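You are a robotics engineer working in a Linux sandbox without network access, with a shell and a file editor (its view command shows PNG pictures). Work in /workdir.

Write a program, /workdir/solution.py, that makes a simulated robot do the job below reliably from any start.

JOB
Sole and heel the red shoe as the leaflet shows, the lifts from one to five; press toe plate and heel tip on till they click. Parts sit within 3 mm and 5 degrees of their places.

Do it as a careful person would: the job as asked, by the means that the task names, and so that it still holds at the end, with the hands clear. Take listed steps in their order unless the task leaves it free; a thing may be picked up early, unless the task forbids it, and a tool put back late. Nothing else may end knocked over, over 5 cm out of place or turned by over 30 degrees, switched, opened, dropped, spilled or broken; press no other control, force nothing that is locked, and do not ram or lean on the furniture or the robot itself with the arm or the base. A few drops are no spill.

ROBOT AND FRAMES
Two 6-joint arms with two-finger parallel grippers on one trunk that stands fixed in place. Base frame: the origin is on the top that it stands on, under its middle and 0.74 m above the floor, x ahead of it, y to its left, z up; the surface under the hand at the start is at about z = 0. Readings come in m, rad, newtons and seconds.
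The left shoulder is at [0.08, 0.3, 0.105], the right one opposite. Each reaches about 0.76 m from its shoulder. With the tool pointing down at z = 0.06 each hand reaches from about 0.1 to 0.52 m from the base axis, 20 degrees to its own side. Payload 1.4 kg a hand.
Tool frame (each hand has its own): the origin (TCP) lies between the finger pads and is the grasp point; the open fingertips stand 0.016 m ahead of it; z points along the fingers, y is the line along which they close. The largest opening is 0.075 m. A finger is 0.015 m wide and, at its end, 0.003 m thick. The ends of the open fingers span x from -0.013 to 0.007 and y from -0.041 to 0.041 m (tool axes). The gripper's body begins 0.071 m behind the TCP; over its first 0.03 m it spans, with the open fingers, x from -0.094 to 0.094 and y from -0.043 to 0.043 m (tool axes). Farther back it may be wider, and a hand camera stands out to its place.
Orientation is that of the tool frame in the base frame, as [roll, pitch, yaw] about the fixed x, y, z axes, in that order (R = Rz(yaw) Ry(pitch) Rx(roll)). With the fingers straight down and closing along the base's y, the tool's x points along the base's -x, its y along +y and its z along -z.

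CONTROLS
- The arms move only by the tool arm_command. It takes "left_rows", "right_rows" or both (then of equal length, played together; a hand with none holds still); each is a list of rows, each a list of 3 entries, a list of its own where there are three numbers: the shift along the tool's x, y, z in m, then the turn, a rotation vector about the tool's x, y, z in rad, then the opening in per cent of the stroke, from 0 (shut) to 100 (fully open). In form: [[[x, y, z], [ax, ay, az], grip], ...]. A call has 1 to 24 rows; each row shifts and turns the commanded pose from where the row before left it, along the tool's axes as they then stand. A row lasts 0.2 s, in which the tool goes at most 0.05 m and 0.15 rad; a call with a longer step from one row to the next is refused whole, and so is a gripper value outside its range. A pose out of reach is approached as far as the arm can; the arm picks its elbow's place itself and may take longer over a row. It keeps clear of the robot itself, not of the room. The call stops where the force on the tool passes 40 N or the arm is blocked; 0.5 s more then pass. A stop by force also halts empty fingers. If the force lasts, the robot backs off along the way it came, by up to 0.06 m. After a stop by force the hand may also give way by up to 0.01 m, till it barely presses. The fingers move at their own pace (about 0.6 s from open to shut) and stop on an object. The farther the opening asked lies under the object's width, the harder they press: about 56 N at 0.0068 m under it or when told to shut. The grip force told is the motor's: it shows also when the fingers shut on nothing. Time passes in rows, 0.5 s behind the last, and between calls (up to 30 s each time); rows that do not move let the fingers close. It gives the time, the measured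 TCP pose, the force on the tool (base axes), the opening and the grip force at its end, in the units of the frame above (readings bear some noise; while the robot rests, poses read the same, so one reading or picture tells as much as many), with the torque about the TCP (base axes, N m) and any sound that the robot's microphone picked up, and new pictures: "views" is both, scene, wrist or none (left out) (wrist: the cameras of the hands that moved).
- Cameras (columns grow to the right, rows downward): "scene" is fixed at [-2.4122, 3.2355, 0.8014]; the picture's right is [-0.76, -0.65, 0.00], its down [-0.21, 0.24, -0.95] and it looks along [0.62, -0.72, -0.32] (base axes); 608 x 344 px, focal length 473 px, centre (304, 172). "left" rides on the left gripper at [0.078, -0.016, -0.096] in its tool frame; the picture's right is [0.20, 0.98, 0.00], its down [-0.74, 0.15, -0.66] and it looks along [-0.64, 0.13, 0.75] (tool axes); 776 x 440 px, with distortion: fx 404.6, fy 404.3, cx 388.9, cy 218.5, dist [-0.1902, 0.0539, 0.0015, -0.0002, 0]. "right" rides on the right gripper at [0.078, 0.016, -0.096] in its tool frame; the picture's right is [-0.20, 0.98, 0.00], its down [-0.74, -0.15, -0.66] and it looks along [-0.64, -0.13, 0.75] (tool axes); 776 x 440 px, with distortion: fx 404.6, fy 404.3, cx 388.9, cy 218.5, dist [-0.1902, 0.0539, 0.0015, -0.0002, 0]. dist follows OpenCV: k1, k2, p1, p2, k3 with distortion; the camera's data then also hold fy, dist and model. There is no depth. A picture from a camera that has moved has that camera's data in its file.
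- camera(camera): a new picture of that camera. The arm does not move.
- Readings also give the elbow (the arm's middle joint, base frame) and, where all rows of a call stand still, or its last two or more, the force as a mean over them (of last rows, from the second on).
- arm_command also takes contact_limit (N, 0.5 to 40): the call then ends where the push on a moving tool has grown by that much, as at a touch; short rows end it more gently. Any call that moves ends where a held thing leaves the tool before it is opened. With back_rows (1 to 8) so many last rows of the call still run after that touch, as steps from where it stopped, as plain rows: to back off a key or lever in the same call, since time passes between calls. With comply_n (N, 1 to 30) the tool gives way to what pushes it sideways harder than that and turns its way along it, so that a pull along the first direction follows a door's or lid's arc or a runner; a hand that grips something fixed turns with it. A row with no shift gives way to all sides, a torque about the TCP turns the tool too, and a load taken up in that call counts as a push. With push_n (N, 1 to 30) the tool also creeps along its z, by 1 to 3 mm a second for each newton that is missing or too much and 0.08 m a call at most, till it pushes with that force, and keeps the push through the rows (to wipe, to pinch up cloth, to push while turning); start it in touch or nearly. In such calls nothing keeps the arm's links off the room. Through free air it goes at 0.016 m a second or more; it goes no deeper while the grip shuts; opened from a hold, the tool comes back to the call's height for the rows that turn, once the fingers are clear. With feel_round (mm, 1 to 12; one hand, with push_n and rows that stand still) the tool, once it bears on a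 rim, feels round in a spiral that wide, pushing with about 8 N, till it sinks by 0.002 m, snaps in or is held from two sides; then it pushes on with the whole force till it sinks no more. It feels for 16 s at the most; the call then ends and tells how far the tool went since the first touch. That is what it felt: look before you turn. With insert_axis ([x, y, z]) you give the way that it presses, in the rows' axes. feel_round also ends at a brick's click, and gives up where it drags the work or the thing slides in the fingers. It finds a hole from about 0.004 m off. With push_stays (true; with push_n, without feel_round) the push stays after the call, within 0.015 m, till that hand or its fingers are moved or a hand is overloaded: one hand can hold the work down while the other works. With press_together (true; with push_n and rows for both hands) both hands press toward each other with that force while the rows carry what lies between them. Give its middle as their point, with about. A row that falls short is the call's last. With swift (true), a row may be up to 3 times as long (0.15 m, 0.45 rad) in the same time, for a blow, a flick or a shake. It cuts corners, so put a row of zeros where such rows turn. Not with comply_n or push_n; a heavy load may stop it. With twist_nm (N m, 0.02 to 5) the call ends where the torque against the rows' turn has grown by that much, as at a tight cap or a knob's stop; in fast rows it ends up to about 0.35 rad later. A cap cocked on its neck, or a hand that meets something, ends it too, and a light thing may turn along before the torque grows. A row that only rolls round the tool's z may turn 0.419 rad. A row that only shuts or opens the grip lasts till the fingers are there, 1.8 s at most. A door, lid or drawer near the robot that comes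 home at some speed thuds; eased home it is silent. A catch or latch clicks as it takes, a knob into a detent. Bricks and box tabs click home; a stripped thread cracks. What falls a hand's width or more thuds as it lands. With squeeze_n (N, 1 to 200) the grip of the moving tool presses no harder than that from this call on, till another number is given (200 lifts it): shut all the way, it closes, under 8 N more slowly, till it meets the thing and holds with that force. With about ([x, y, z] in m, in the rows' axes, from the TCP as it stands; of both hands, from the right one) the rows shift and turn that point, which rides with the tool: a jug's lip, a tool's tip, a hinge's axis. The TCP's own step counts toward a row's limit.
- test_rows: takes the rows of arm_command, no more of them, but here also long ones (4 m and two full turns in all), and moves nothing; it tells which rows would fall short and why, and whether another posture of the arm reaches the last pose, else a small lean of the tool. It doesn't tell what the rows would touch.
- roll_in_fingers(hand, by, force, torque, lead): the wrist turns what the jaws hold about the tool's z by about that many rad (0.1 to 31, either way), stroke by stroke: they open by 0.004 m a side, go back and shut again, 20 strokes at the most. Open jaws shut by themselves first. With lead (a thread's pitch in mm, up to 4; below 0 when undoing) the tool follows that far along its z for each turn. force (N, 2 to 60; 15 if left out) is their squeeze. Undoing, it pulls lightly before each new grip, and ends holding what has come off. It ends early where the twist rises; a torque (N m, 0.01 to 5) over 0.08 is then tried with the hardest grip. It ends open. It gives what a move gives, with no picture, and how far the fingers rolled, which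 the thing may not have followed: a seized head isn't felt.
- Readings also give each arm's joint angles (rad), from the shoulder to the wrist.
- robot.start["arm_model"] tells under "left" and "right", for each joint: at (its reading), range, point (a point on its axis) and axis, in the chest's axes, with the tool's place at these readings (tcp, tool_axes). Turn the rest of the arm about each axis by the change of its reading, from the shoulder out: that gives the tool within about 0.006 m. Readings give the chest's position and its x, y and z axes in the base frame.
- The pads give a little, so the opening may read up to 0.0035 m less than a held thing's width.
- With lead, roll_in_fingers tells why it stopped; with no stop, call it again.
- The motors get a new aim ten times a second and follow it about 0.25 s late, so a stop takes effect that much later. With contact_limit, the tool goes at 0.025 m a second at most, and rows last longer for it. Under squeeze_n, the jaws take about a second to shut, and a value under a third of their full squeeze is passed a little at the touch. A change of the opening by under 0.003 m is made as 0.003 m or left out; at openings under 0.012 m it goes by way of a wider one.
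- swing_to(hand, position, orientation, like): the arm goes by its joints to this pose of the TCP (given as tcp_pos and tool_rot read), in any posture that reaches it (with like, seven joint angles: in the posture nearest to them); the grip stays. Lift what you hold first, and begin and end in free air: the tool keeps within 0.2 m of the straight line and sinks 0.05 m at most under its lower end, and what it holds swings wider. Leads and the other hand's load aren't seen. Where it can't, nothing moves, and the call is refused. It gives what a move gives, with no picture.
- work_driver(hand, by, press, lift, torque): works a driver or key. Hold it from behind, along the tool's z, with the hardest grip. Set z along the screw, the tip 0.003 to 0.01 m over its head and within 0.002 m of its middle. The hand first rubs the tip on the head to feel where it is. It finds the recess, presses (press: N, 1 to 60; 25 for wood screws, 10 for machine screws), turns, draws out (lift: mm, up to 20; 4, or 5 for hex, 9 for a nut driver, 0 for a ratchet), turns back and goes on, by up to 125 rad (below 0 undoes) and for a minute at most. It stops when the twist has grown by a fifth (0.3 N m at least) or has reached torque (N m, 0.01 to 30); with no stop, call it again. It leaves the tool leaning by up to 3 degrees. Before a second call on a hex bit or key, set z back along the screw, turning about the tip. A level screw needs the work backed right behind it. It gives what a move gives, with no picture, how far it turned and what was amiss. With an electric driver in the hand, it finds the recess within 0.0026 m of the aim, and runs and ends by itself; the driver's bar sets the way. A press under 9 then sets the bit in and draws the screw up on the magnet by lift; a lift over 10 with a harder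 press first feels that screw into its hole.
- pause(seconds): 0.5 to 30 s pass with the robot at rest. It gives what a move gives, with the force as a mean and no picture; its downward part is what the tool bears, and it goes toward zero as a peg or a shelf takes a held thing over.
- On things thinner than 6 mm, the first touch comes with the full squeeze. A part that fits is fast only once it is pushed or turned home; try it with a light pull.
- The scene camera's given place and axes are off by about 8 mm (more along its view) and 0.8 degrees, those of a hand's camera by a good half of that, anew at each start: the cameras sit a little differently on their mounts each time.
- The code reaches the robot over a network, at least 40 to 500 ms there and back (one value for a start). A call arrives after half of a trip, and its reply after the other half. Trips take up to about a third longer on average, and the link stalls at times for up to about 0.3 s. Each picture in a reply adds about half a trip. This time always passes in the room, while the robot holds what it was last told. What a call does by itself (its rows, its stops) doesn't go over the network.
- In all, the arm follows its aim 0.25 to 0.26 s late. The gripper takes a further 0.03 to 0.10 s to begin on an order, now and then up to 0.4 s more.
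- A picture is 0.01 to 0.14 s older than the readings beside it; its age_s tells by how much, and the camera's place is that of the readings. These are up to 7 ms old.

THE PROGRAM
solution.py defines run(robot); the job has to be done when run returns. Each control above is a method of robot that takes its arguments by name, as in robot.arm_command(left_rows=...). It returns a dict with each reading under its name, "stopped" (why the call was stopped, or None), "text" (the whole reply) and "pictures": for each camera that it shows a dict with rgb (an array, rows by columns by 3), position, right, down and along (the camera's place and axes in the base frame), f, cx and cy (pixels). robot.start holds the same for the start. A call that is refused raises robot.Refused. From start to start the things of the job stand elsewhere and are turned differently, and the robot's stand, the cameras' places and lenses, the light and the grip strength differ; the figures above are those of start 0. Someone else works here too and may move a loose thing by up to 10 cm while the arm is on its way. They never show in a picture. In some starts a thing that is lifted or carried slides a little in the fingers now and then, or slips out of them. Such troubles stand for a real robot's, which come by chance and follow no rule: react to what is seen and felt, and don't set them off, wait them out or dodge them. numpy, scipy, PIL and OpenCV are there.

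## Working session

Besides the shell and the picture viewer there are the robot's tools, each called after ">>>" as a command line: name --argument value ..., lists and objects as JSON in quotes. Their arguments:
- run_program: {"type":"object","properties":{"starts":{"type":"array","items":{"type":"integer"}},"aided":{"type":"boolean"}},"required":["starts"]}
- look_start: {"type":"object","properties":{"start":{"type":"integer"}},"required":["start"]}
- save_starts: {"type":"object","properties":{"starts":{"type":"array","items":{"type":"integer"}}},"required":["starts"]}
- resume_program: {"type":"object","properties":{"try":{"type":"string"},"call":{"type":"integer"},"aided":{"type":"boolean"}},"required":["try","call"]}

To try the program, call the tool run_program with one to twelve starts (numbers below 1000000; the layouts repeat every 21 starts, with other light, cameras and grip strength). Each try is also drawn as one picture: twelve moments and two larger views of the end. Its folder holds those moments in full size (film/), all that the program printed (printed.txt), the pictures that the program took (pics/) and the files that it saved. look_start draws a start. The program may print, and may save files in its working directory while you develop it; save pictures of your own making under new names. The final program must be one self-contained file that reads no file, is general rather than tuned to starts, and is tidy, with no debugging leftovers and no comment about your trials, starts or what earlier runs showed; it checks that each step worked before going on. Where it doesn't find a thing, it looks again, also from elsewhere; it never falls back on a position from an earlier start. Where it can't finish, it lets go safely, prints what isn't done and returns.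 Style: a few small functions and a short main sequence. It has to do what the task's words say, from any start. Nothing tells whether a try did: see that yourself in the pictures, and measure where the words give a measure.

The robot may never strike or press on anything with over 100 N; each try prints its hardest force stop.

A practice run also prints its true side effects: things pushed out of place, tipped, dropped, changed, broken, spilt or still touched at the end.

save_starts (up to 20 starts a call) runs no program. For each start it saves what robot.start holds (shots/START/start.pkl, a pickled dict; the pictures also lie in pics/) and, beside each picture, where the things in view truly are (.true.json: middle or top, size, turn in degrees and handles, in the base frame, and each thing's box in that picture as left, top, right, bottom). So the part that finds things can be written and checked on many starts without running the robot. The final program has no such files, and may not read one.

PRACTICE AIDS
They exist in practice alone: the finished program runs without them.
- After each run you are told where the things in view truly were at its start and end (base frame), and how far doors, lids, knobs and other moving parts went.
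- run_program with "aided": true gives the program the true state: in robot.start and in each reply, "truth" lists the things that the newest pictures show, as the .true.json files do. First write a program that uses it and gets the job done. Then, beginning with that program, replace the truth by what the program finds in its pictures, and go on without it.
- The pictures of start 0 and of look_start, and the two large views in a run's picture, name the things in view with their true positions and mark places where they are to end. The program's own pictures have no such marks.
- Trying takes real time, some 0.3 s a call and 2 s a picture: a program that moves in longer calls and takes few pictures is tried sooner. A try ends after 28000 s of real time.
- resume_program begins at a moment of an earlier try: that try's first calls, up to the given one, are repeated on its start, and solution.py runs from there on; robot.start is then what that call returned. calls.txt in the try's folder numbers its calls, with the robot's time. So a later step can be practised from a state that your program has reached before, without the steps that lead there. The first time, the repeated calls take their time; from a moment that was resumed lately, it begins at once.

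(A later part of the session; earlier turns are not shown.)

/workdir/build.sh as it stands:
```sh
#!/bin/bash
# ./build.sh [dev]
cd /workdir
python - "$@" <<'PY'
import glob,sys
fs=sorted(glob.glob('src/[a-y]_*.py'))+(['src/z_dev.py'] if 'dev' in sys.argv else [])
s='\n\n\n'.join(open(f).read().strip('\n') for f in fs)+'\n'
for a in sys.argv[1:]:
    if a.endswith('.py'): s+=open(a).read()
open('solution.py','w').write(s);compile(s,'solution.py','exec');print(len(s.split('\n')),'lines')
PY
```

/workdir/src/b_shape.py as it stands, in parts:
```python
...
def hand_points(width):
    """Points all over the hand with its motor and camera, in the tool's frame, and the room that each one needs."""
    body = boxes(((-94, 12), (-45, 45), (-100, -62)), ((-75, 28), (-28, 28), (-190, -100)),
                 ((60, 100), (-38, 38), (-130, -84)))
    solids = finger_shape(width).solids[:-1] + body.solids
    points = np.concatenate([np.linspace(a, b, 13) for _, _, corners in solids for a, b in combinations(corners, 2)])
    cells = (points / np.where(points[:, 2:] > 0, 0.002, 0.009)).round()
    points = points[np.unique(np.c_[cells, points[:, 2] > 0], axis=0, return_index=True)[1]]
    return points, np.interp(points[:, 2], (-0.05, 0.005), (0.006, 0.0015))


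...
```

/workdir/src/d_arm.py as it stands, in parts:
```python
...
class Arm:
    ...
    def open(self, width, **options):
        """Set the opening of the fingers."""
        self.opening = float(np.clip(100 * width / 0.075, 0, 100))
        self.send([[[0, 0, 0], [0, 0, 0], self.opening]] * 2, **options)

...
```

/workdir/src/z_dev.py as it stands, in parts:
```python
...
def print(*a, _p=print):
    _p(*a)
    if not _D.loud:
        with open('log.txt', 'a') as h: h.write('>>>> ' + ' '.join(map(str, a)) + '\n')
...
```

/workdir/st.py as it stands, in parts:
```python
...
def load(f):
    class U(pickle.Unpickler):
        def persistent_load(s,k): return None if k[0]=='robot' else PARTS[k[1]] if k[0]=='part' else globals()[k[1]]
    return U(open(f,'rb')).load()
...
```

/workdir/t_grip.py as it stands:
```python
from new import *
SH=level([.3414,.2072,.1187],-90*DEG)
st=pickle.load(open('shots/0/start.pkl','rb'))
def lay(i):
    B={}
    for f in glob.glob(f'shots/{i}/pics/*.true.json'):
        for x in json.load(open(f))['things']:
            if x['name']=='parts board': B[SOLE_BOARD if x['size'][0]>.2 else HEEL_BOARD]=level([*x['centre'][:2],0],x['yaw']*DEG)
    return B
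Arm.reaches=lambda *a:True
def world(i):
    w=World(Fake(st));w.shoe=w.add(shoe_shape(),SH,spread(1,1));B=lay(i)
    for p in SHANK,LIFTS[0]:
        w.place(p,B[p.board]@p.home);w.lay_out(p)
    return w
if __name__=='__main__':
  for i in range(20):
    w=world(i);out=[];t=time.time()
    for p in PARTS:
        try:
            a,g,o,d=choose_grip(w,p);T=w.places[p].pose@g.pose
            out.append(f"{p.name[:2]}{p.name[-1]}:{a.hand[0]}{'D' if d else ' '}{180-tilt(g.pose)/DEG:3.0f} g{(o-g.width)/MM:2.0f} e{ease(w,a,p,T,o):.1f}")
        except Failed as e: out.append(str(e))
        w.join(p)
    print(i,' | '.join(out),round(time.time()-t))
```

```bash
cd /workdir && OMP_NUM_THREADS=1 timeout 560 python t_grip.py
```

```text
0 shk:lD 21 g12 e1.0 | cor:lD 15 g12 e1.0 | soe:lD 21 g12 e1.0 | toe:lD 21 g12 e1.0 | li1:r  15 g12 e1.0 | li2:r  15 g12 e1.0 | li3:r  15 g12 e1.0 | li4:r  15 g12 e1.0 | li5:r  15 g12 e1.0 | hep:r  15 g12 e1.0 1
1 shk:lD 21 g12 e1.0 | cor:lD 15 g12 e1.0 | soe:lD 21 g12 e1.0 | toe:l  25 g12 e1.0 | li1:r  15 g12 e1.0 | li2:r  15 g12 e1.0 | li3:r  15 g12 e1.0 | li4:r  15 g12 e1.0 | li5:r  15 g12 e1.0 | hep:r  15 g12 e1.0 1
2 shk:lD 15 g12 e1.0 | cor:lD 15 g12 e1.0 | soe:lD 12 g12 e1.0 | toe:lD 21 g12 e1.0 | li1:r  15 g12 e1.0 | li2:r  15 g12 e1.0 | li3:r  25 g12 e1.0 | li4:r  15 g12 e1.0 | li5:r  15 g12 e1.0 | hep:r  15 g12 e1.0 1
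3 shk:lD 15 g12 e1.0 | cor:lD 15 g12 e1.0 | soe:lD 15 g12 e1.0 | toe:l   5 g12 e1.0 | li1:r  15 g12 e1.0 | li2:r   5 g12 e1.0 | li3:r  15 g12 e1.0 | li4:r  15 g12 e1.0 | li5:r  15 g12 e1.0 | hep:r  15 g12 e1.0 1
4 shk:lD 21 g12 e1.0 | cor:lD 15 g12 e1.0 | soe:lD 15 g12 e1.0 | toe:l   5 g12 e0.5 | li1:r  15 g12 e1.0 | li2:r  25 g12 e1.0 | li3:r  15 g12 e1.0 | li4:r  15 g12 e1.0 | li5:r  15 g12 e1.0 | hep:r  15 g12 e1.0 1
5 shk:lD 21 g12 e1.0 | cor:l   5 g12 e1.0 | soe:lD 21 g12 e1.0 | toe:l  15 g12 e1.0 | li1:r  15 g12 e1.0 | li2:r   5 g12 e1.0 | li3:r  25 g12 e1.0 | li4:r  15 g12 e1.0 | li5:r  15 g12 e1.0 | hep:r  15 g12 e1.0 2
6 shk:lD 21 g12 e1.0 | cor:lD 15 g12 e1.0 | soe:lD 21 g12 e1.0 | toe:l  15 g12 e1.0 | li1:r  15 g12 e1.0 | li2:r  15 g12 e1.0 | li3:r  35 g12 e1.0 | li4:r   5 g12 e1.0 | li5:r  25 g12 e1.0 | hep:r  15 g12 e1.0 1
7 shk:lD 21 g12 e1.0 | cor:lD 15 g12 e1.0 | soe:lD 15 g12 e1.0 | toe:lD 21 g12 e1.0 | li1:r  15 g12 e1.0 | li2:r  15 g12 e1.0 | li3:r  37 g12 e1.0 | li4:r  15 g12 e1.0 | li5:r  15 g12 e1.0 | hep:r  15 g12 e1.0 2
8 shk:lD 15 g12 e1.0 | cor:lD 15 g12 e1.0 | soe:lD 12 g12 e0.7 | toe:lD 21 g12 e1.0 | li1:r  15 g12 e1.0 | li2:r  15 g12 e1.0 | li3:r  15 g12 e1.0 | li4:r  15 g12 e1.0 | li5:r  15 g 6 e1.0 | hep:r  15 g12 e1.0 1
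9 shk:lD 15 g12 e1.0 | cor:lD 15 g12 e1.0 | soe:lD 12 g12 e0.6 | toe:lD 21 g12 e1.0 | li1:r  15 g12 e1.0 | li2:r  15 g12 e1.0 | li3:r  15 g12 e1.0 | li4:r  15 g12 e1.0 | li5:r  15 g12 e1.0 | hep:r  15 g12 e1.0 1
10 shk:lD 21 g12 e1.0 | cor:l   5 g12 e1.0 | soe:lD 21 g12 e1.0 | toe:l  15 g12 e1.0 | li1:r  15 g12 e1.0 | li2:r  15 g12 e1.0 | li3:r  15 g12 e1.0 | li4:r   5 g12 e1.0 | li5:r  15 g12 e1.0 | hep:r  15 g12 e1.0 2
11 shk:lD 21 g12 e1.0 | cor:lD 15 g12 e1.0 | soe:lD 21 g12 e1.0 | toe:lD 21 g12 e1.0 | li1:r  15 g12 e1.0 | li2:r  15 g12 e1.0 | li3:r  15 g12 e1.0 | li4:r  15 g12 e1.0 | li5:r  15 g12 e1.0 | hep:r  15 g12 e1.0 1
12 shk:lD 15 g12 e1.0 | cor:lD 15 g12 e1.0 | soe:lD 15 g12 e1.0 | toe:l   5 g12 e1.0 | li1:r  15 g12 e1.0 | li2:r  15 g12 e1.0 | li3:r  15 g12 e1.0 | li4:r  15 g12 e1.0 | li5:r  15 g12 e1.0 | hep:r  15 g12 e1.0 1
13 shk:lD 21 g12 e1.0 | cor:lD 15 g12 e1.0 | soe:lD 21 g12 e1.0 | toe:l  20 g 6 e0.2 | li1:r  15 g12 e1.0 | li2:r  15 g12 e1.0 | li3:r  15 g12 e1.0 | li4:r   5 g12 e1.0 | li5:r  15 g12 e1.0 | hep:r  15 g12 e1.0 2
14 shk:lD 21 g12 e1.0 | cor:lD 15 g12 e1.0 | soe:lD 21 g12 e1.0 | toe:l  25 g12 e1.0 | li1:r  15 g12 e1.0 | li2:r  15 g12 e1.0 | li3:r  15 g12 e1.0 | li4:r  15 g12 e1.0 | li5:r  15 g12 e1.0 | hep:r  15 g12 e1.0 1
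15 shk:lD 21 g12 e1.0 | cor:lD 15 g12 e1.0 | soe:lD 21 g12 e1.0 | toe:l   5 g12 e1.0 | li1:r  15 g12 e1.0 | li2:r  15 g12 e1.0 | li3:r  15 g12 e1.0 | li4:r  15 g12 e1.0 | li5:r   5 g12 e1.0 | hep:r  15 g12 e1.0 1
16 shk:lD 21 g12 e1.0 | cor:lD 15 g12 e1.0 | soe:lD 15 g12 e1.0 | toe:lD 21 g12 e1.0 | li1:r  15 g12 e1.0 | li2:r  15 g12 e1.0 | li3:r  15 g12 e1.0 | li4:r  15 g12 e1.0 | li5:r  25 g12 e1.0 | hep:r  15 g12 e1.0 1
17 shk:lD 15 g12 e1.0 | cor:lD 15 g12 e1.0 | soe:lD 15 g12 e1.0 | toe:l   5 g12 e1.0 | li1:r  15 g12 e1.0 | li2:r  15 g12 e1.0 | li3:r  15 g12 e1.0 | li4:r  15 g12 e1.0 | li5:r  15 g12 e1.0 | hep:r  15 g12 e1.0 1
18 shk:lD 21 g12 e1.0 | cor:lD 15 g12 e1.0 | soe:lD 21 g12 e1.0 | toe:l  15 g12 e1.0 | li1:r  15 g12 e1.0 | li2:r  15 g12 e0.8 | li3:r  25 g12 e1.0 | li4:r  15 g12 e1.0 | li5:r  15 g12 e1.0 | hep:r  15 g12 e1.0 1
19 shk:lD 21 g12 e1.0 | cor:lD 12 g12 e1.0 | soe:lD 21 g12 e1.0 | toe:l   5 g12 e0.8 | li1:r  15 g12 e1.0 | li2:r  15 g12 e1.0 | li3:r  15 g12 e1.0 | li4:r  15 g12 e1.0 | li5:r  15 g12 e1.0 | hep:r  15 g12 e1.0 1
```

```bash
cd /workdir && python - <<'E'
import glob,json
for i in range(20):
    S={}
    for f in glob.glob(f'shots/{i}/pics/*.true.json'):
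        for x in json.load(open(f))['things']:
            if 'sho' in x['name'] or 'stand' in x['name'] or 'board' in x['name']: S[x['name']+str(x['size'][0])]=(x['centre'],x['yaw'])
    print(i,S)
E
```

```text
0 {'parts board0.26': ([0.289, 0.402, 0.027], -74.0), 'parts board0.176': ([0.429, -0.155, 0.01], -99.0)}
1 {'parts board0.26': ([0.344, 0.392, 0.027], -76.0), 'parts board0.176': ([0.402, -0.157, 0.01], -113.0)}
2 {'parts board0.26': ([0.335, 0.418, 0.027], -102.0), 'parts board0.176': ([0.445, -0.151, 0.01], -98.0)}
3 {'parts board0.26': ([0.321, 0.392, 0.027], -111.0), 'parts board0.176': ([0.341, -0.159, 0.01], -122.0)}
4 {'parts board0.26': ([0.311, 0.394, 0.027], -99.0), 'parts board0.176': ([0.362, -0.125, 0.01], -91.0)}
5 {'parts board0.26': ([0.283, 0.353, 0.027], -88.0), 'parts board0.176': ([0.235, -0.108, 0.01], -96.0)}
6 {'parts board0.26': ([0.289, 0.378, 0.027], -75.0), 'parts board0.176': ([0.265, -0.11, 0.01], -73.0)}
7 {'parts board0.26': ([0.313, 0.41, 0.027], -93.0), 'parts board0.176': ([0.21, -0.084, 0.01], -84.0)}
8 {'parts board0.26': ([0.361, 0.424, 0.027], -95.0), 'parts board0.176': ([0.351, -0.112, 0.01], -78.0)}
9 {'parts board0.26': ([0.373, 0.41, 0.027], -95.0), 'parts board0.176': ([0.357, -0.163, 0.01], -75.0)}
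10 {'parts board0.26': ([0.271, 0.358, 0.027], -89.0), 'parts board0.176': ([0.242, -0.161, 0.01], -98.0)}
11 {'parts board0.26': ([0.326, 0.413, 0.027], -82.0), 'parts board0.176': ([0.242, -0.139, 0.01], -101.0)}
12 {'parts board0.26': ([0.284, 0.427, 0.027], -100.0), 'parts board0.176': ([0.424, -0.147, 0.01], -72.0)}
13 {'parts board0.26': ([0.332, 0.382, 0.027], -62.0), 'parts board0.176': ([0.229, -0.153, 0.01], -92.0)}
14 {'parts board0.26': ([0.33, 0.381, 0.027], -69.0), 'parts board0.176': ([0.376, -0.157, 0.01], -101.0)}
15 {'parts board0.26': ([0.293, 0.355, 0.027], -83.0), 'parts board0.176': ([0.354, -0.11, 0.01], -101.0)}
16 {'parts board0.26': ([0.368, 0.418, 0.027], -79.0), 'parts board0.176': ([0.264, -0.123, 0.01], -110.0)}
17 {'parts board0.26': ([0.32, 0.379, 0.027], -112.0), 'parts board0.176': ([0.315, -0.144, 0.01], -84.0)}
18 {'parts board0.26': ([0.346, 0.37, 0.027], -95.0), 'parts board0.176': ([0.458, -0.128, 0.01], -104.0)}
19 {'parts board0.26': ([0.3, 0.381, 0.027], -100.0), 'parts board0.176': ([0.332, -0.133, 0.01], -85.0)}
```

```bash
cd /workdir && ls runs | tr '\n' ' '; sed -i 's/^def world(i):/def world(i,x=.3414):/; s/w.shoe=w.add(shoe_shape(),SH,/w.shoe=w.add(shoe_shape(),level([x,.2072,.1187],-90*DEG),/; s/w=world(i);out/w=world(i,float(sys.argv[1]));out/' t_grip.py && OMP_NUM_THREADS=1 timeout 560 python t_grip.py .2914 | sed 's/ g12 e1.0//g'
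```

```text
002_start1 003_start0 004_start0 005_start12 005_start3 005_start8 006_start12 007_start3 007_start8 008_start0 009_start0 010_start0 010_start3 011_start0 012_start2 013_start2 014_start2 015_start2 016_start2 016_start3 017_start14 018_start14 019_start13 019_start14 019_start2 020_start1 020_start13 020_start2 020_start6 020_start7 020_start8 021_start1 022_start1 022_start25 022_start26 022_start30 022_start31 022_start7 023_start26 024_start26 025_start26 026_start26 027_start30 028_start25 029_start32 029_start36 029_start37 029_start38 0 shk:lD 21 | cor:lD 15 | soe:lD 21 | toe:lD 28 | li1:r  15 | li2:r  15 | li3:r  15 | li4:r  15 | li5:r  15 | hep:r  15 1
1 shk:lD 21 | cor:lD 15 | soe:lD 21 | toe:l  15 | li1:r  15 | li2:r  15 | li3:r  15 | li4:r  15 | li5:r  15 | hep:r  15 1
2 shk:lD 15 | cor:lD 15 | soe:lD 12 | toe:lD 21 | li1:r  15 | li2:r  15 | li3:r  25 | li4:r  15 | li5:r  15 | hep:r  15 1
3 shk:lD 15 | cor:lD 15 | soe:lD 15 | toe:l  15 | li1:r  15 | li2:r   5 | li3:r  15 | li4:r  15 | li5:r  15 | hep:r  15 1
4 shk:lD 21 | cor:lD 15 | soe:lD 15 | toe:l   5 | li1:r  15 | li2:r  25 | li3:r  15 | li4:r  15 | li5:r  15 | hep:r  15 1
5 shk:lD 21 | cor:l   5 | soe:lD 21 | toe:l  15 | li1:r  15 | li2:r   5 | li3:r  15 | li4:r  15 | li5:r  35 g 6 e1.0 | hep:r  15 2
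6 shk:lD 21 | cor:lD 15 | soe:lD 21 | toe:l  25 | li1:r  15 | li2:r  15 | li3:r  25 | li4:r   5 | li5:r  25 | hep:r  15 2
7 shk:lD 21 | cor:lD 15 | soe:lD 15 | toe:lD 21 | li1:r  15 | li2:r  15 | li3:r  35 | li4:r  15 | li5:r  25 | hep:r  15 2
8 shk:lD 15 | cor:lD 15 | soe:lD 12 g12 e0.7 | toe:lD 21 | li1:r  15 | li2:r  15 | li3:r  15 | li4:r  15 | li5:r  15 | hep:r  15 1
9 shk:lD 15 | cor:lD 15 | soe:lD 12 g12 e0.6 | toe:lD 21 | li1:r  15 | li2:r  15 | li3:r  15 | li4:r  15 | li5:r  15 | hep:r  15 1
10 shk:lD 21 | cor:l   5 | soe:lD 21 | toe:l  15 | li1:r  15 | li2:r  15 | li3:r  15 | li4:r   5 | li5:r  15 | hep:r  15 2
11 shk:lD 21 | cor:lD 15 | soe:lD 21 | toe:lD 21 | li1:r  15 | li2:r  15 | li3:r  15 | li4:r  15 | li5:r  15 | hep:r  15 1
12 shk:lD 15 | cor:lD 15 | soe:lD 15 | toe:l   5 | li1:r  15 | li2:r  15 | li3:r  15 | li4:r  15 | li5:r  15 | hep:r  15 1
13 shk:lD 21 | cor:lD 15 | soe:lD 21 | toe:l  15 | li1:r  15 | li2:r  15 | li3:r  15 | li4:r   5 | li5:r  15 | hep:r  15 1
14 shk:lD 21 | cor:lD 15 | soe:lD 21 | toe:l  15 | li1:r  15 | li2:r  15 | li3:r  15 | li4:r  15 | li5:r  15 | hep:r  15 1
15 shk:lD 21 | cor:lD 15 | soe:lD 21 | toe:l  20 g 6 e0.2 | li1:r  15 | li2:r  25 | li3:r  15 | li4:r  15 | li5:r  15 | hep:r  15 3
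16 shk:lD 21 | cor:lD 15 | soe:lD 15 | toe:lD 21 | li1:r  15 | li2:r  25 | li3:r  15 | li4:r  15 | li5:r   5 | hep:r  15 1
17 shk:lD 15 | cor:lD 15 | soe:lD 15 | toe:l  15 | li1:r  15 | li2:r  15 | li3:r  15 | li4:r  15 | li5:r  15 | hep:r  15 1
18 shk:lD 21 | cor:lD 15 | soe:lD 21 | toe:l  25 | li1:r  15 | li2:r   5 | li3:r  25 | li4:r  15 | li5:r  15 | hep:r  15 1
19 shk:lD 21 | cor:lD 12 | soe:lD 21 | toe:l  15 | li1:r  15 | li2:r  15 | li3:r  15 | li4:r  15 | li5:r  15 | hep:r  15 1
```

```bash
cd /workdir && sed -i 's/(0.006, 0.0015))/(0.005, 0.0015))/' src/b_shape.py && ./build.sh dev
```

```text
1696 lines
```

>>> run_program --starts '[39,40,53,57,58,59]' --aided true

```text
start 39: the program ran to its end; ended at 818 s after 707 calls; force stops 0; side effects: none; picture: runs/030_start39/film.png
truly, at the start (base frame, m): shank middle [0.301, 0.426, 0.039], turned -95.0 degrees; leather sole middle [0.405, 0.365, 0.04], turned -95.0 degrees; heel lift middle [0.448, -0.169, 0.023], turned -104.0 degrees; heel lift middle [0.387, -0.059, 0.023], turned -104.0 degrees; heel lift middle [0.552, -0.101, 0.023], turned -104.0 degrees; heel lift middle [0.365, -0.15, 0.023], turned -104.0 degrees; heel lift middle [0.469, -0.082, 0.023], turned -104.0 degrees; rubber heel tip middle [0.529, -0.192, 0.023], turned -104.0 degrees; parts board middle [0.346, 0.37, 0.027], turned -95.0 degrees; leaflet middle [0.597, 0.234, 0.133], turned -88.0 degrees; parts board middle [0.458, -0.128, 0.01], turned -104.0 degrees
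truly, at the end (base frame, m): leather sole middle [0.339, 0.115, 0.139], turned -90.0 degrees; heel lift middle [0.341, 0.2, 0.127], turned -90.0 degrees; heel lift middle [0.341, 0.198, 0.133], turned -90.0 degrees; heel lift middle [0.341, 0.198, 0.139], turned -90.0 degrees; heel lift middle [0.341, 0.198, 0.145], turned -90.0 degrees; heel lift middle [0.341, 0.197, 0.151], turned -89.0 degrees; rubber heel tip middle [0.341, 0.196, 0.158], turned -89.0 degrees; parts board middle [0.346, 0.37, 0.027], turned -95.0 degrees; parts board middle [0.458, -0.128, 0.01], turned -104.0 degrees; leaflet middle [0.597, 0.234, 0.133], turned -88.0 degrees
The lift 1 is not where it was.
cpu 128

start 40: the program ran to its end; ended at 867 s after 672 calls; force stops 0; side effects: none; picture: runs/030_start40/film.png
truly, at the start (base frame, m): leather sole middle [0.358, 0.371, 0.04], turned -100.0 degrees; heel lift middle [0.336, -0.175, 0.023], turned -85.0 degrees; heel lift middle [0.413, -0.077, 0.023], turned -85.0 degrees; rubber heel tip middle [0.42, -0.171, 0.023], turned -85.0 degrees; parts board middle [0.3, 0.381, 0.027], turned -100.0 degrees; leaflet middle [0.581, 0.234, 0.133], turned -84.0 degrees; parts board middle [0.332, -0.133, 0.01], turned -85.0 degrees
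truly, at the end (base frame, m): leather sole middle [0.339, 0.115, 0.139], turned -90.0 degrees; heel lift middle [0.341, 0.199, 0.127], turned -90.0 degrees; heel lift middle [0.341, 0.198, 0.133], turned -90.0 degrees; heel lift middle [0.341, 0.198, 0.139], turned -90.0 degrees; heel lift middle [0.341, 0.197, 0.145], turned -90.0 degrees; heel lift middle [0.341, 0.197, 0.151], turned -90.0 degrees; rubber heel tip middle [0.341, 0.196, 0.158], turned -90.0 degrees; parts board middle [0.3, 0.381, 0.027], turned -100.0 degrees; parts board middle [0.332, -0.133, 0.01], turned -85.0 degrees; leaflet middle [0.581, 0.234, 0.133], turned -84.0 degrees
cpu 120

start 53: the program ran to its end; ended at 926 s after 833 calls; force stops 0; side effects: none; picture: runs/030_start53/film.png
truly, at the start (base frame, m): cork filler middle [0.286, 0.353, 0.022], turned -82.0 degrees; leather sole middle [0.385, 0.421, 0.04], turned -82.0 degrees; heel lift middle [0.234, -0.179, 0.023], turned -101.0 degrees; heel lift middle [0.168, -0.073, 0.023], turned -101.0 degrees; heel lift middle [0.335, -0.107, 0.023], turned -101.0 degrees; heel lift middle [0.15, -0.165, 0.023], turned -101.0 degrees; heel lift middle [0.251, -0.092, 0.023], turned -101.0 degrees; parts board middle [0.326, 0.413, 0.027], turned -82.0 degrees; leaflet middle [0.609, 0.173, 0.133], turned -90.0 degrees; parts board middle [0.242, -0.139, 0.01], turned -101.0 degrees
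truly, at the end (base frame, m): leather sole middle [0.339, 0.115, 0.139], turned -90.0 degrees; heel lift middle [0.341, 0.199, 0.127], turned -90.0 degrees; heel lift middle [0.341, 0.199, 0.133], turned -90.0 degrees; heel lift middle [0.341, 0.198, 0.139], turned -90.0 degrees; heel lift middle [0.341, 0.198, 0.145], turned -90.0 degrees; heel lift middle [0.341, 0.197, 0.151], turned -89.0 degrees; toe plate middle [0.336, 0.014, 0.16], turned -90.0 degrees; rubber heel tip middle [0.341, 0.196, 0.158], turned -90.0 degrees; parts board middle [0.326, 0.413, 0.027], turned -82.0 degrees; parts board middle [0.242, -0.139, 0.01], turned -101.0 degrees; leaflet middle [0.609, 0.173, 0.133], turned -90.0 degrees
The toe plate is not where it was.
cpu 154

start 57: the program ran to its end; ended at 640 s after 317 calls; force stops 0; side effects: none; picture: runs/030_start57/film.png
truly, at the start (base frame, m): leather sole middle [0.351, 0.362, 0.04], turned -83.0 degrees; heel lift middle [0.447, -0.077, 0.023], turned -101.0 degrees; rubber heel tip middle [0.43, -0.169, 0.023], turned -101.0 degrees; parts board middle [0.293, 0.355, 0.027], turned -83.0 degrees; leaflet middle [0.564, 0.243, 0.133], turned -83.0 degrees; parts board middle [0.354, -0.11, 0.01], turned -101.0 degrees
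truly, at the end (base frame, m): leather sole middle [0.339, 0.115, 0.139], turned -90.0 degrees; heel lift middle [0.347, -0.151, 0.023], turned -101.0 degrees; heel lift middle [0.447, -0.077, 0.023], turned -101.0 degrees; heel lift middle [0.363, -0.063, 0.023], turned -101.0 degrees; rubber heel tip middle [0.43, -0.169, 0.023], turned -101.0 degrees; parts board middle [0.293, 0.355, 0.027], turned -83.0 degrees; parts board middle [0.354, -0.11, 0.01], turned -101.0 degrees; leaflet middle [0.564, 0.243, 0.133], turned -83.0 degrees; knurled nut middle [0.215, 0.79, 0.007], turned -180.0 degrees
The toe plate slipped from the fingers.
Stopped: the toe plate is not to be seen. Not done: toe plate, lift 1, lift 2, lift 3, lift 4, lift 5, heel tip.
cpu 214

start 58: the program ran to its end; ended at 1155 s after 863 calls; force stops 0; side effects: none; picture: runs/030_start58/film.png
truly, at the start (base frame, m): shank middle [0.309, 0.46, 0.039], turned -79.0 degrees; cork filler middle [0.331, 0.356, 0.022], turned -79.0 degrees; leather sole middle [0.426, 0.43, 0.04], turned -79.0 degrees; toe plate middle [0.342, 0.297, 0.022], turned -79.0 degrees; parts board middle [0.368, 0.418, 0.027], turned -79.0 degrees; leaflet middle [0.625, 0.188, 0.133], turned -89.0 degrees; parts board middle [0.264, -0.123, 0.01], turned -110.0 degrees
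truly, at the end (base frame, m): leather sole middle [0.339, 0.115, 0.139], turned -90.0 degrees; heel lift middle [0.341, 0.199, 0.127], turned -90.0 degrees; heel lift middle [0.341, 0.199, 0.133], turned -90.0 degrees; heel lift middle [0.341, 0.198, 0.139], turned -90.0 degrees; heel lift middle [0.341, 0.198, 0.145], turned -88.0 degrees; heel lift middle [0.341, 0.197, 0.151], turned -90.0 degrees; rubber heel tip middle [0.341, 0.196, 0.158], turned -89.0 degrees; parts board middle [0.368, 0.418, 0.027], turned -79.0 degrees; parts board middle [0.264, -0.123, 0.01], turned -110.0 degrees
The toe plate is not where it was.
The heel tip slipped from the fingers.
cpu 166

start 59: the program ran to its end; ended at 539 s after 272 calls; force stops 0; side effects: none; picture: runs/030_start59/film.png
truly, at the start (base frame, m): shank middle [0.293, 0.446, 0.039], turned -112.0 degrees; leather sole middle [0.374, 0.357, 0.04], turned -112.0 degrees; heel lift middle [0.395, -0.086, 0.023], turned -84.0 degrees; rubber heel tip middle [0.404, -0.18, 0.023], turned -84.0 degrees; parts board middle [0.32, 0.379, 0.027], turned -112.0 degrees; parts board middle [0.315, -0.144, 0.01], turned -84.0 degrees; leaflet middle [0.606, 0.208, 0.133], turned -88.0 degrees
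truly, at the end (base frame, m): shank middle [0.341, 0.138, 0.136], turned -85.0 degrees; cork filler middle [0.254, 0.347, 0.022], turned -112.0 degrees; leather sole middle [0.374, 0.357, 0.04], turned -112.0 degrees; heel lift middle [0.319, -0.185, 0.023], turned -84.0 degrees; heel lift middle [0.395, -0.086, 0.023], turned -84.0 degrees; toe plate middle [0.231, 0.291, 0.022], turned -112.0 degrees; rubber heel tip middle [0.404, -0.18, 0.023], turned -84.0 degrees; parts board middle [0.32, 0.379, 0.027], turned -112.0 degrees; leaflet middle [0.606, 0.208, 0.133], turned -88.0 degrees
The right arm did not get through.
The right arm did not get through.
The right arm did not get through.
Stopped: The right hand cannot reach a place.. Not done: shank, cork filler, sole, toe plate, lift 1, lift 2, lift 3, lift 4, lift 5, heel tip.
cpu 252
```

```bash
cd /workdir; cut -c1-230 runs/030_start59/log.txt | sed -n 20,140p
```

```text
[33 51s]   look l shoe:0.72/0.3 loc [ 0.1 -0.1 -0. ] F [-1.1  1.   0.3] 
[33 51s] confirm shank
[35 56s]   look l shank:0.85/1.1 loc [ 0.1  0.1 -0. ] F [0.  0.9 2. ] 
[35 56s]    confirm -> <<run_path>.Arm object at 0x7f5075c2a900>
[35 56s]   FOUND shank 1 [ 291.7  449.1   30.4   -0.1   -0.3 -112.1] truth [0.293, 0.446, 0.039] 0
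[35 56s] choose_grip shank
[36 56s]   grip left tilt 18 [  0.   0.   0.   0.   0. 180.] (np.float64(0.028), True) at [ 291.7  449.1   30.4   -0.1   -0.3 -112.1]
[36 56s] pick left shank  
[39 58s]   look l shank:0.88/0.9 sole:0.75/0.6 loc [ 0.  0. -0.] F [-3.9 -4.1 -1.2] 
[41 60s]   look l shank:0.90/0.9 sole:0.81/0.6 loc [-0.2 -0.  -0.1] F [0.2 0.1 2.6] 
[44 63s]   look l shank:0.91/0.9 sole:0.83/0.5 loc [-0.1 -0.2 -0.1] F [ 0.6 -0.4  1.1] 
[46 64s]   look l shank:0.90/0.9 sole:0.82/0.5 loc [ 0.1 -0.4  0.1] F [ 0.  -0.1  1.2] 
[49 66s]   look l sole:0.84/0.6 loc [ 0.2 -0.1  0.2] F [ 0.2  0.4 -2.8] 
[49 66s] insert shank
[51 71s]   look l shoe:0.90/0.3 loc [0.  0.2 0. ] F [-4.   0.3 -3.4]  seat [-1.5 -4.8 60.5  0.4  0.2 -0.1] T[-0.3 -6.4 60.4] yaw 0 tilt 1
[53 72s]   look l shoe:0.84/0.3 loc [ 0.   0.1 -0. ] F [-2.7 -0.4 -1.1]  seat [ 0.3  1.  50.9 -0.  -0.1 -0. ] T[ 0.7  0.6 50.4] yaw 0 tilt 1
[53 72s] thread shank
[55 73s]     check 0.80/0.6 True [ 0.3  0.   1.5 -0.9 -1.4 -0.2]
[55 73s]   held 0.80/0.6 moved [ 0.3  0.1  1.3 -0.9 -1.1 -0.1] w 0.0146
[55 73s]   look l shoe:0.83/0.3 loc [-0.  -0.1 -0.1] F [ 1.  -0.3  1.5]  seat [ 0.9  1.3 46.9 -1.  -1.2 -0.1] T[ 0.7  0.6 45.4] yaw 0 tilt 1
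[57 75s]   look l shoe:0.86/0.3 loc [-0.  -0.1 -0.1] F [ 5.  -0.2  2.8]  seat [ 1.6 -0.2 45.7 -0.4 -0.5  0. ] T[ 1.7 -0.4 43.4] yaw 0 tilt 1
[59 76s]   look l shoe:0.85/0.3 loc [-0.  -0.1 -0.1] F [ 1.3 -0.7 -0.8]  seat [ 1.6 -0.2 45.8 -0.4 -0.5  0. ] T[ 1.7 -0.4 43.4] yaw 0 tilt 1
[61 77s]   look l shoe:0.86/0.3 loc [-0.  -0.  -0.1] F [0.9 0.2 0.7]  seat [-0.1  0.7 45.6  0.2 -0.   0.2] T[-0.3 -0.4 43.4] yaw 0 tilt 2
[63 78s]   look l shoe:0.83/0.3 loc [-0.   0.  -0.1] F [-3.7 -0.1 -2.5]  seat [-0.1  0.8 44.6  0.1  0.1 -0.2] T[-0.3 -0.4 42.4] yaw 0 tilt 2
[65 79s]   look l shoe:0.83/0.3 loc [ 0.  -0.  -0.1] F [ 0.   0.3 -0.9]  seat [-0.2  0.6 44.7  0.1  0.1 -0.2] T[-0.3 -0.4 42.4] yaw 0 tilt 2
[67 80s]   look l shoe:0.83/0.3 loc [-0.1 -0.2 -0.1] F [ 2.2 -0.7  1.3]  seat [ 0.1  0.2 45.8  0.3  0.  -0.3] T[-0.3 -0.4 43.4] yaw 0 tilt 2
[69 82s]     check 0.83/0.6 True [-0.1  0.1  1.6 -0.4  1.1 -0.2]
[69 82s]   held 0.83/0.6 moved [-0.5  0.   0.1  0.5  2.6  0.1] w 0.0146
[69 82s]   look l shoe:0.84/0.3 loc [-0.1 -0.3 -0.3] F [2.4 0.6 7. ]  seat [-0.4 -2.2 41.6  0.7  2.4  0. ] T[ 0.7 -2.4 39.4] yaw 0 tilt 5
[71 83s]   look l shoe:0.85/0.3 loc [0.1 0.1 0. ] F [-3.6 -1.3 -2.9]  seat [-0.1 -1.  47.  -0.   0.5  0.4] T[ 0.7 -1.4 44.4] yaw 0 tilt 3
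[73 84s]   look l shoe:0.83/0.3 loc [0.1 0.1 0. ] F [-3.2 -0.4 -2.6]  seat [-0.1 -0.6 44.1 -0.1  0.2 -0.1] T[ 0.7 -1.4 41.4] yaw 0 tilt 2
[75 85s]   look l shoe:0.87/0.3 loc [0.1 0.1 0.1] F [-0.8 -0.3 -1.9]  seat [ 0.  -0.3 44.6 -0.   0.1 -0.1] T[ 0.7 -1.4 42.4] yaw 0 tilt 2
[77 87s]   look l shoe:0.85/0.3 loc [0.1 0.1 0.1] F [ 2.7 -1.   2. ]  seat [-0.  -0.2 40.9 -0.1  0.1 -0. ] T[ 0.7 -1.4 38.4] yaw 0 tilt 2
[79 88s]   look l shoe:0.86/0.3 loc [ 0.   0.2 -0. ] F [-3.7 -0.7 -3.2]  seat [-0.4  0.8 50.2  0.2  0.1 -0. ] T[ 0.7 -0.4 48.4] yaw 0 tilt 2
[81 89s]   look l shoe:0.86/0.3 loc [0.1 0.  0.1] F [ 3.2 -0.9  2.7]  seat [-0.1 -0.7 44.6 -0.2 -0.  -0. ] T[ 0.7 -1.4 42.4] yaw 0 tilt 2
[83 90s]   look l shoe:0.84/0.3 loc [ 0.  -0.1  0. ] F [-0.4 -0.2  1.1]  seat [ 0.3  0.2 45.   0.  -0.2 -0. ] T[ 0.7 -0.4 42.4] yaw 0 tilt 2
[85 92s]   look l shoe:0.83/0.3 loc [ 0. -0.  0.] F [-0.4  0.5  1.5]  seat [ 0.3  0.2 45.   0.  -0.2 -0. ] T[ 0.7 -0.4 42.4] yaw 0 tilt 2
[87 93s]   look l shoe:0.85/0.3 loc [-0.1 -0.2 -0.1] F [-3.4  1.1 -1.7]  seat [ 0.9  1.7 45.7  0.1 -0.1 -0.1] T[ 0.7  1.6 43.4] yaw 0 tilt 2
[89 94s]   look l shoe:0.86/0.3 loc [-0.1 -0.1 -0.1] F [ 1.3 -0.3  0.7]  seat [ 1.   1.8 45.8  0.1 -0.1 -0. ] T[ 0.7  1.6 43.4] yaw 0 tilt 2
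[91 95s]   look l shoe:0.83/0.3 loc [0.1 0.1 0. ] F [2.1 0.3 0.8]  seat [ 0.1  1.3 44.2 -0.2 -0.1  0.1] T[ 0.7  0.6 42.4] yaw 0 tilt 2
[93 96s]   look l shoe:0.84/0.3 loc [ 0.1 -0.   0.1] F [2.2 0.1 2. ]  seat [-0.2  0.5 37.4 -0.3 -0.   0. ] T[ 0.7 -0.4 35.4] yaw 0 tilt 2
[93 96s]    thread -> True
[93 96s] lower shank
[95 99s]   look l shoe:0.74/0.4 loc [-0.1 -0.5 -0.2] F [2.3 1.4 4.5]  seat [ 1.  -0.2  7.7  0.   0.1 -0.2] T[ 0.7 -0.4  6.4] yaw 0 tilt 2
[97 100s]   look l shoe:0.74/0.4 loc [-0.  -0.3 -0.2] F [0.3 0.8 6. ]  seat [ 0.9 -0.1  7.2  0.  -0.1 -0. ] T[ 0.7 -0.4  5.4] yaw 0 tilt 2
[99 101s]   look l shoe:0.80/0.3 loc [-0.  -0.3 -0.2] F [ 1.6 -0.4  4.8]  seat [ 0.8 -0.   6.8 -0.  -0.5 -0. ] T[ 0.7 -0.4  5.4] yaw 0 tilt 1
[101 102s]   look l shoe:0.82/0.3 loc [-0.1 -0.3 -0.2] F [-0.7  2.7  6.9]  seat [ 0.8 -0.1  6.7  0.  -0.5 -0. ] T[ 0.7 -0.4  5.4] yaw 0 tilt 1
[103 104s]   look l shoe:0.80/0.3 loc [-0.2 -0.5 -0.5] F [ 0.7  5.7 14.9]  seat [ 0.9 -0.4  6.   0.1 -0.7 -0. ] T[ 0.7 -0.4  5.4] yaw 0 tilt 1
[105 105s]   look l shoe:0.80/0.3 loc [-0.2 -0.3 -0.3] F [-3.7  5.7  7.9]  seat [ 1.  -0.2  6.6 -0.1 -0.6  0. ] T[ 0.7 -0.4  5.4] yaw 0 tilt 1
[107 106s]   look l shoe:0.82/0.3 loc [-0.1 -0.2 -0.3] F [-2.2  8.1  8.2]  seat [ 0.8 -0.1  6.5  0.  -0.2 -0.1] T[ 0.7 -0.4  5.4] yaw 0 tilt 1
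[109 108s]   look l shoe:0.81/0.3 loc [-0.1 -0.1 -0.2] F [0.  4.5 8.4]  seat [ 0.8 -0.1  6.5  0.  -0.2 -0.1] T[ 0.7 -0.4  5.4] yaw 0 tilt 1
[111 109s]   look l shoe:0.82/0.3 loc [ 0.  -0.1 -0.2] F [-2.1  1.   8.2]  seat [ 0.5  0.   6.4 -0.1 -0.2  0. ] T[ 0.7 -0.4  5.4] yaw 0 tilt 1
[113 110s]   look l shoe:0.79/0.3 loc [-0.2 -0.2 -0.4] F [ 0.2  7.4 17. ]  seat [ 0.9 -0.3  5.7 -0.  -0.8  0.2] T[ 0.7 -0.4  5.4] yaw 0 tilt 1
[115 112s]   look l shoe:0.79/0.3 loc [-0.1 -0.2 -0.3] F [-3.1  5.2 10.3]  seat [ 0.8 -0.3  6.  -0.1 -0.8  0.2] T[ 0.7 -0.4  5.4] yaw 0 tilt 1
[117 113s]   look l shoe:0.80/0.3 loc [-0.  -0.1 -0.2] F [-0.3  8.1 11.7]  seat [ 0.7 -0.1  6.4  0.1  0.2 -0.2] T[ 0.7 -0.4  5.4] yaw 0 tilt 1
[119 114s]   look l shoe:0.82/0.3 loc [ 0.  -0.1 -0.2] F [-1.6  3.  12.6]  seat [ 0.5 -0.1  6.2  0.1  0.1 -0.2] T[ 0.7 -0.4  5.4] yaw 0 tilt 1
[121 115s]   look l shoe:0.79/0.3 loc [ 0.  -0.1 -0.2] F [-1.7  2.6 12.5]  seat [ 0.6 -0.1  6.3  0.1  0.1 -0.2] T[ 0.7 -0.4  5.4] yaw 0 tilt 1
[123 117s]   look l shoe:0.78/0.3 loc [-0.1 -0.1 -0.4] F [-1.3  7.1 17.9]  seat [ 0.6 -0.2  5.3 -0.3 -1.   0.3] T[ 0.7 -0.4  5.4] yaw 0 tilt 0
[123 117s]    lower -> None
[123 117s] let_go left
[126 121s] inspect shank
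[127 121s]     check 0.79/0.9 True [-0.4  1.   1.   7.9  0.5  2.5]
[127 121s]   inspected shank False [-0.4  1.   1.   7.9  0.5  2.5] [-0.3 -0.4  2.4] yaw 5 tilt 14
[127 121s] push_edge shank
[130 124s]   look l shoe:0.69/0.6 toepl:0.69/1.3 loc [0.1 0.  0.2] F [ 0.  -0.2  1.7] 
[132 128s]   look l shoe:0.71/0.5 toepl:0.66/1.2 loc [ 0.1 -0.   0.3] F [ 0.4 -1.2  1.3] 
[134 130s]   look l shoe:0.72/0.5 toepl:0.71/1.2 shank:0.51/0.7 loc [-0.  -0.2  0.1] F [-1.3  2.3  1.1] 
[136 131s]   look l shoe:0.72/0.5 toepl:0.68/1.2 shank:0.53/0.9 loc [ 0.2 -0.5  0.5] F [ 3.9 -0.7  2.4] 
[138 133s]   look l shoe:0.70/0.5 toepl:0.66/1.2 shank:0.54/1.0 loc [-0.4 -1.8  0.5] F [-0.7  1.3 -2. ] 
[140 135s]   look l shoe:0.70/0.5 toepl:0.69/1.3 shank:0.56/1.0 loc [-0.3 -2.7  0.7] F [ 6.6 -1.   4.9] 
[144 142s]    !! None ['left hand out of reach, approached as far as the arm can: row 4 (row 4: joint 4 at its end (1 is at the shoulder); short by 0.007 m and 0.017 rad)']
[145 145s]    push_edge -> None
[145 145s] inspect shank
[146 145s]     check 0.83/0.9 True [-0.6  1.3  1.7  8.2 -0.   3.1]
[146 145s]   inspected shank False [-0.6  1.3  1.7  8.2 -0.   3.1] [-0.3 -0.4  2.4] yaw 5 tilt 14
[146 145s] push_edge shank
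[149 148s]   look l shoe:0.68/0.6 toepl:0.69/1.3 loc [0.  0.1 0.1] F [ 0.4  0.  -0.1] 
[151 152s]   look l shoe:0.70/0.5 toepl:0.71/1.2 loc [ 0.  -0.2  0.2] F [1.9 0.1 1.7] 
[153 154s]   look l shoe:0.72/0.5 toepl:0.67/1.2 loc [ 0.1 -0.2  0.2] F [ 3.4 -0.3  4.7] 
[155 155s]   look l shoe:0.71/0.5 toepl:0.67/1.2 shank:0.52/1.1 loc [-0.1 -0.4  0.1] F [3.2 0.1 4.3] 
[157 157s]   look l shoe:0.71/0.5 toepl:0.69/1.2 shank:0.52/1.1 loc [-0.4 -1.5  0.2] F [5.1 3.  5. ] 
[159 159s]   look l shoe:0.70/0.5 toepl:0.67/1.2 shank:0.59/1.1 loc [-0.6 -2.7  0.4] F [ 2.8  1.6 -1. ] 
[163 166s]    push_edge -> None
[163 166s] inspect shank
[164 166s]     check 0.79/0.5 True [-0.8  1.1  2.4  3.6 -1.4  0.7]
[164 166s]   inspected shank False [-0.8  1.1  2.4  3.6 -1.4  0.7] [-0.3 -0.4  2.4] yaw 5 tilt 14
[164 166s] push_edge shank
[167 170s]   look l shoe:0.67/0.6 toepl:0.67/1.3 shank:0.54/1.2 loc [-0.2 -0.2  0. ] F [-2.4  1.7 -0.8] 
[169 174s]   look l shoe:0.70/0.5 toepl:0.66/1.1 shank:0.59/1.2 loc [-0.1 -0.1  0.1] F [0.7 0.2 1.8] 
[171 176s]   look l shoe:0.72/0.5 toepl:0.71/1.1 shank:0.58/1.1 loc [-0.1 -0.1  0. ] F [3.2 0.  6.6] 
[173 177s]   look l shoe:0.72/0.5 toepl:0.69/1.1 shank:0.59/1.1 loc [-0.1 -0.4 -0.1] F [2.2 0.4 5.7] 
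[175 179s]   look l shoe:0.71/0.5 toepl:0.72/1.1 shank:0.58/1.1 loc [-0.1 -0.8  0.2] F [2.8 3.1 5.2] 
[177 180s]   look l shoe:0.71/0.5 toepl:0.72/1.2 shank:0.58/1.1 loc [-0.  -1.9  0.6] F [0.9 0.8 1.1] 
[181 188s]    push_edge -> None
[181 188s] inspect shank
[182 188s]     check 0.80/0.6 True [-0.5  1.1  2.1  6.7 -0.8  2.5]
[182 188s]   inspected shank False [-0.5  1.1  2.1  6.7 -0.8  2.5] [-0.3 -0.4  2.4] yaw 5 tilt 14
[182 188s]    advance -> False
[182 188s] advance shank
[182 188s] confirm shank
[184 193s]   look l shoe:0.53/1.4 heelt:0.67/0.8 sole:0.72/1.1 loc [ 0.4 -0.1  0.2] F [-1.1  1.3 -1. ] 
[186 196s]   look l shoe:0.58/1.1 lift2:0.88/1.3 lift5:0.80/1.2 loc [0.1 0.1 0.2] F [ 1.  -1.6  1.1] 
[188 199s]   look l corkf:0.55/1.4 sole:0.69/1.0 toepl:0.68/1.3 loc [ 0.1 -0.2  0.1] F [-2.4  1.5 -2.9] 
[190 205s]   look l shoe:0.71/1.1 lift2:0.85/0.4 loc [-0.4 -0.1  0. ] F [-3.1  1.8 -3. ] 
[190 205s]    confirm -> None
[190 205s] seek shank
[192 208s]   look l shoe:0.52/1.3 lift2:0.89/0.8 lift5:0.78/1.3 sole:0.70/1.2 loc [ 0.3 -0.6  0.3] F [-2.4  1.1 -2.9] 
[194 214s]   look l lift3:0.80/1.3 lift5:0.77/0.3 corkf:0.87/0.5 toepl:0.86/0.8 loc [-0.1 -0.7  0.3] F [ 0.1 -3.   1.5] 
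[196 227s]   look l shoe:0.58/1.0 lift2:0.87/1.3 sole:0.69/0.8 loc [0.2 0.  0.3] F [ 0.5 -0.7  2.7] 
[198 238s]   look l shoe:0.67/0.7 lift2:0.97/0.4 lift5:0.77/1.3 corkf:0.84/0.5 sole:0.74/1.1 toepl:0.77/0.5 loc [ 0.1 -0.7  0.4] F [ 1.7 -2.9  0.7] 
[201 253s]   look r lift1:0.93/0.4 lift3:0.88/1.3 lift5:0.91/1.3 heelt:0.95/0.5 loc [ 0.1  0.1 -0.1] F [-3.  -4.1 -2.3] 
[204 271s]   look l corkf:0.61/1.2 sole:0.72/0.7 toepl:0.71/1.3 loc [ 0.2  0.3 -0. ] F [ 0.8 -1.3  1.5] 
[206 285s]   look l shoe:0.53/0.3 corkf:0.50/1.2 sole:0.74/0.9 toepl:0.86/0.6 loc [0.5 0.1 0.2] F [-2.4  0.5 -0.1] 
[208 295s]   look l sole:0.68/0.6 toepl:0.67/1.2 loc [0.1 0.  0.1] F [ 2.1 -0.5  2.2] 
[210 310s]   look l sole:0.89/0.6 loc [ 0.1 -0.2  0.2] F [-5.4 -0.9 -2. ] 
[213 326s]   look r lift1:0.87/1.3 lift2:0.86/1.2 lift3:0.81/0.5 lift4:0.91/1.2 lift5:0.82/0.6 heelt:0.96/1.0 loc [ 0.  -0.1 -0. ] F [-0.4  1.4  0.8] 
[216 342s]   look l sole:0.70/1.2 loc [0.3 0.1 0.1] F [-1.4  0.3  2.3] 
[218 353s]   look l sole:0.74/1.0 toepl:0.66/1.2 loc [ 0.  -0.1 -0. ] F [-0.2 -0.6  0.6] 
[218 353s] confirm shank~
[220 368s]   look l sole:0.76/0.6 loc [-0.  -0.2  0.2] F [-2.8  1.1 -0.8] 
[222 370s]   look l shank~:0.54/1.4 loc [ 0.  -0.   0.1] F [ 5.8 -0.8  1. ] 
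```

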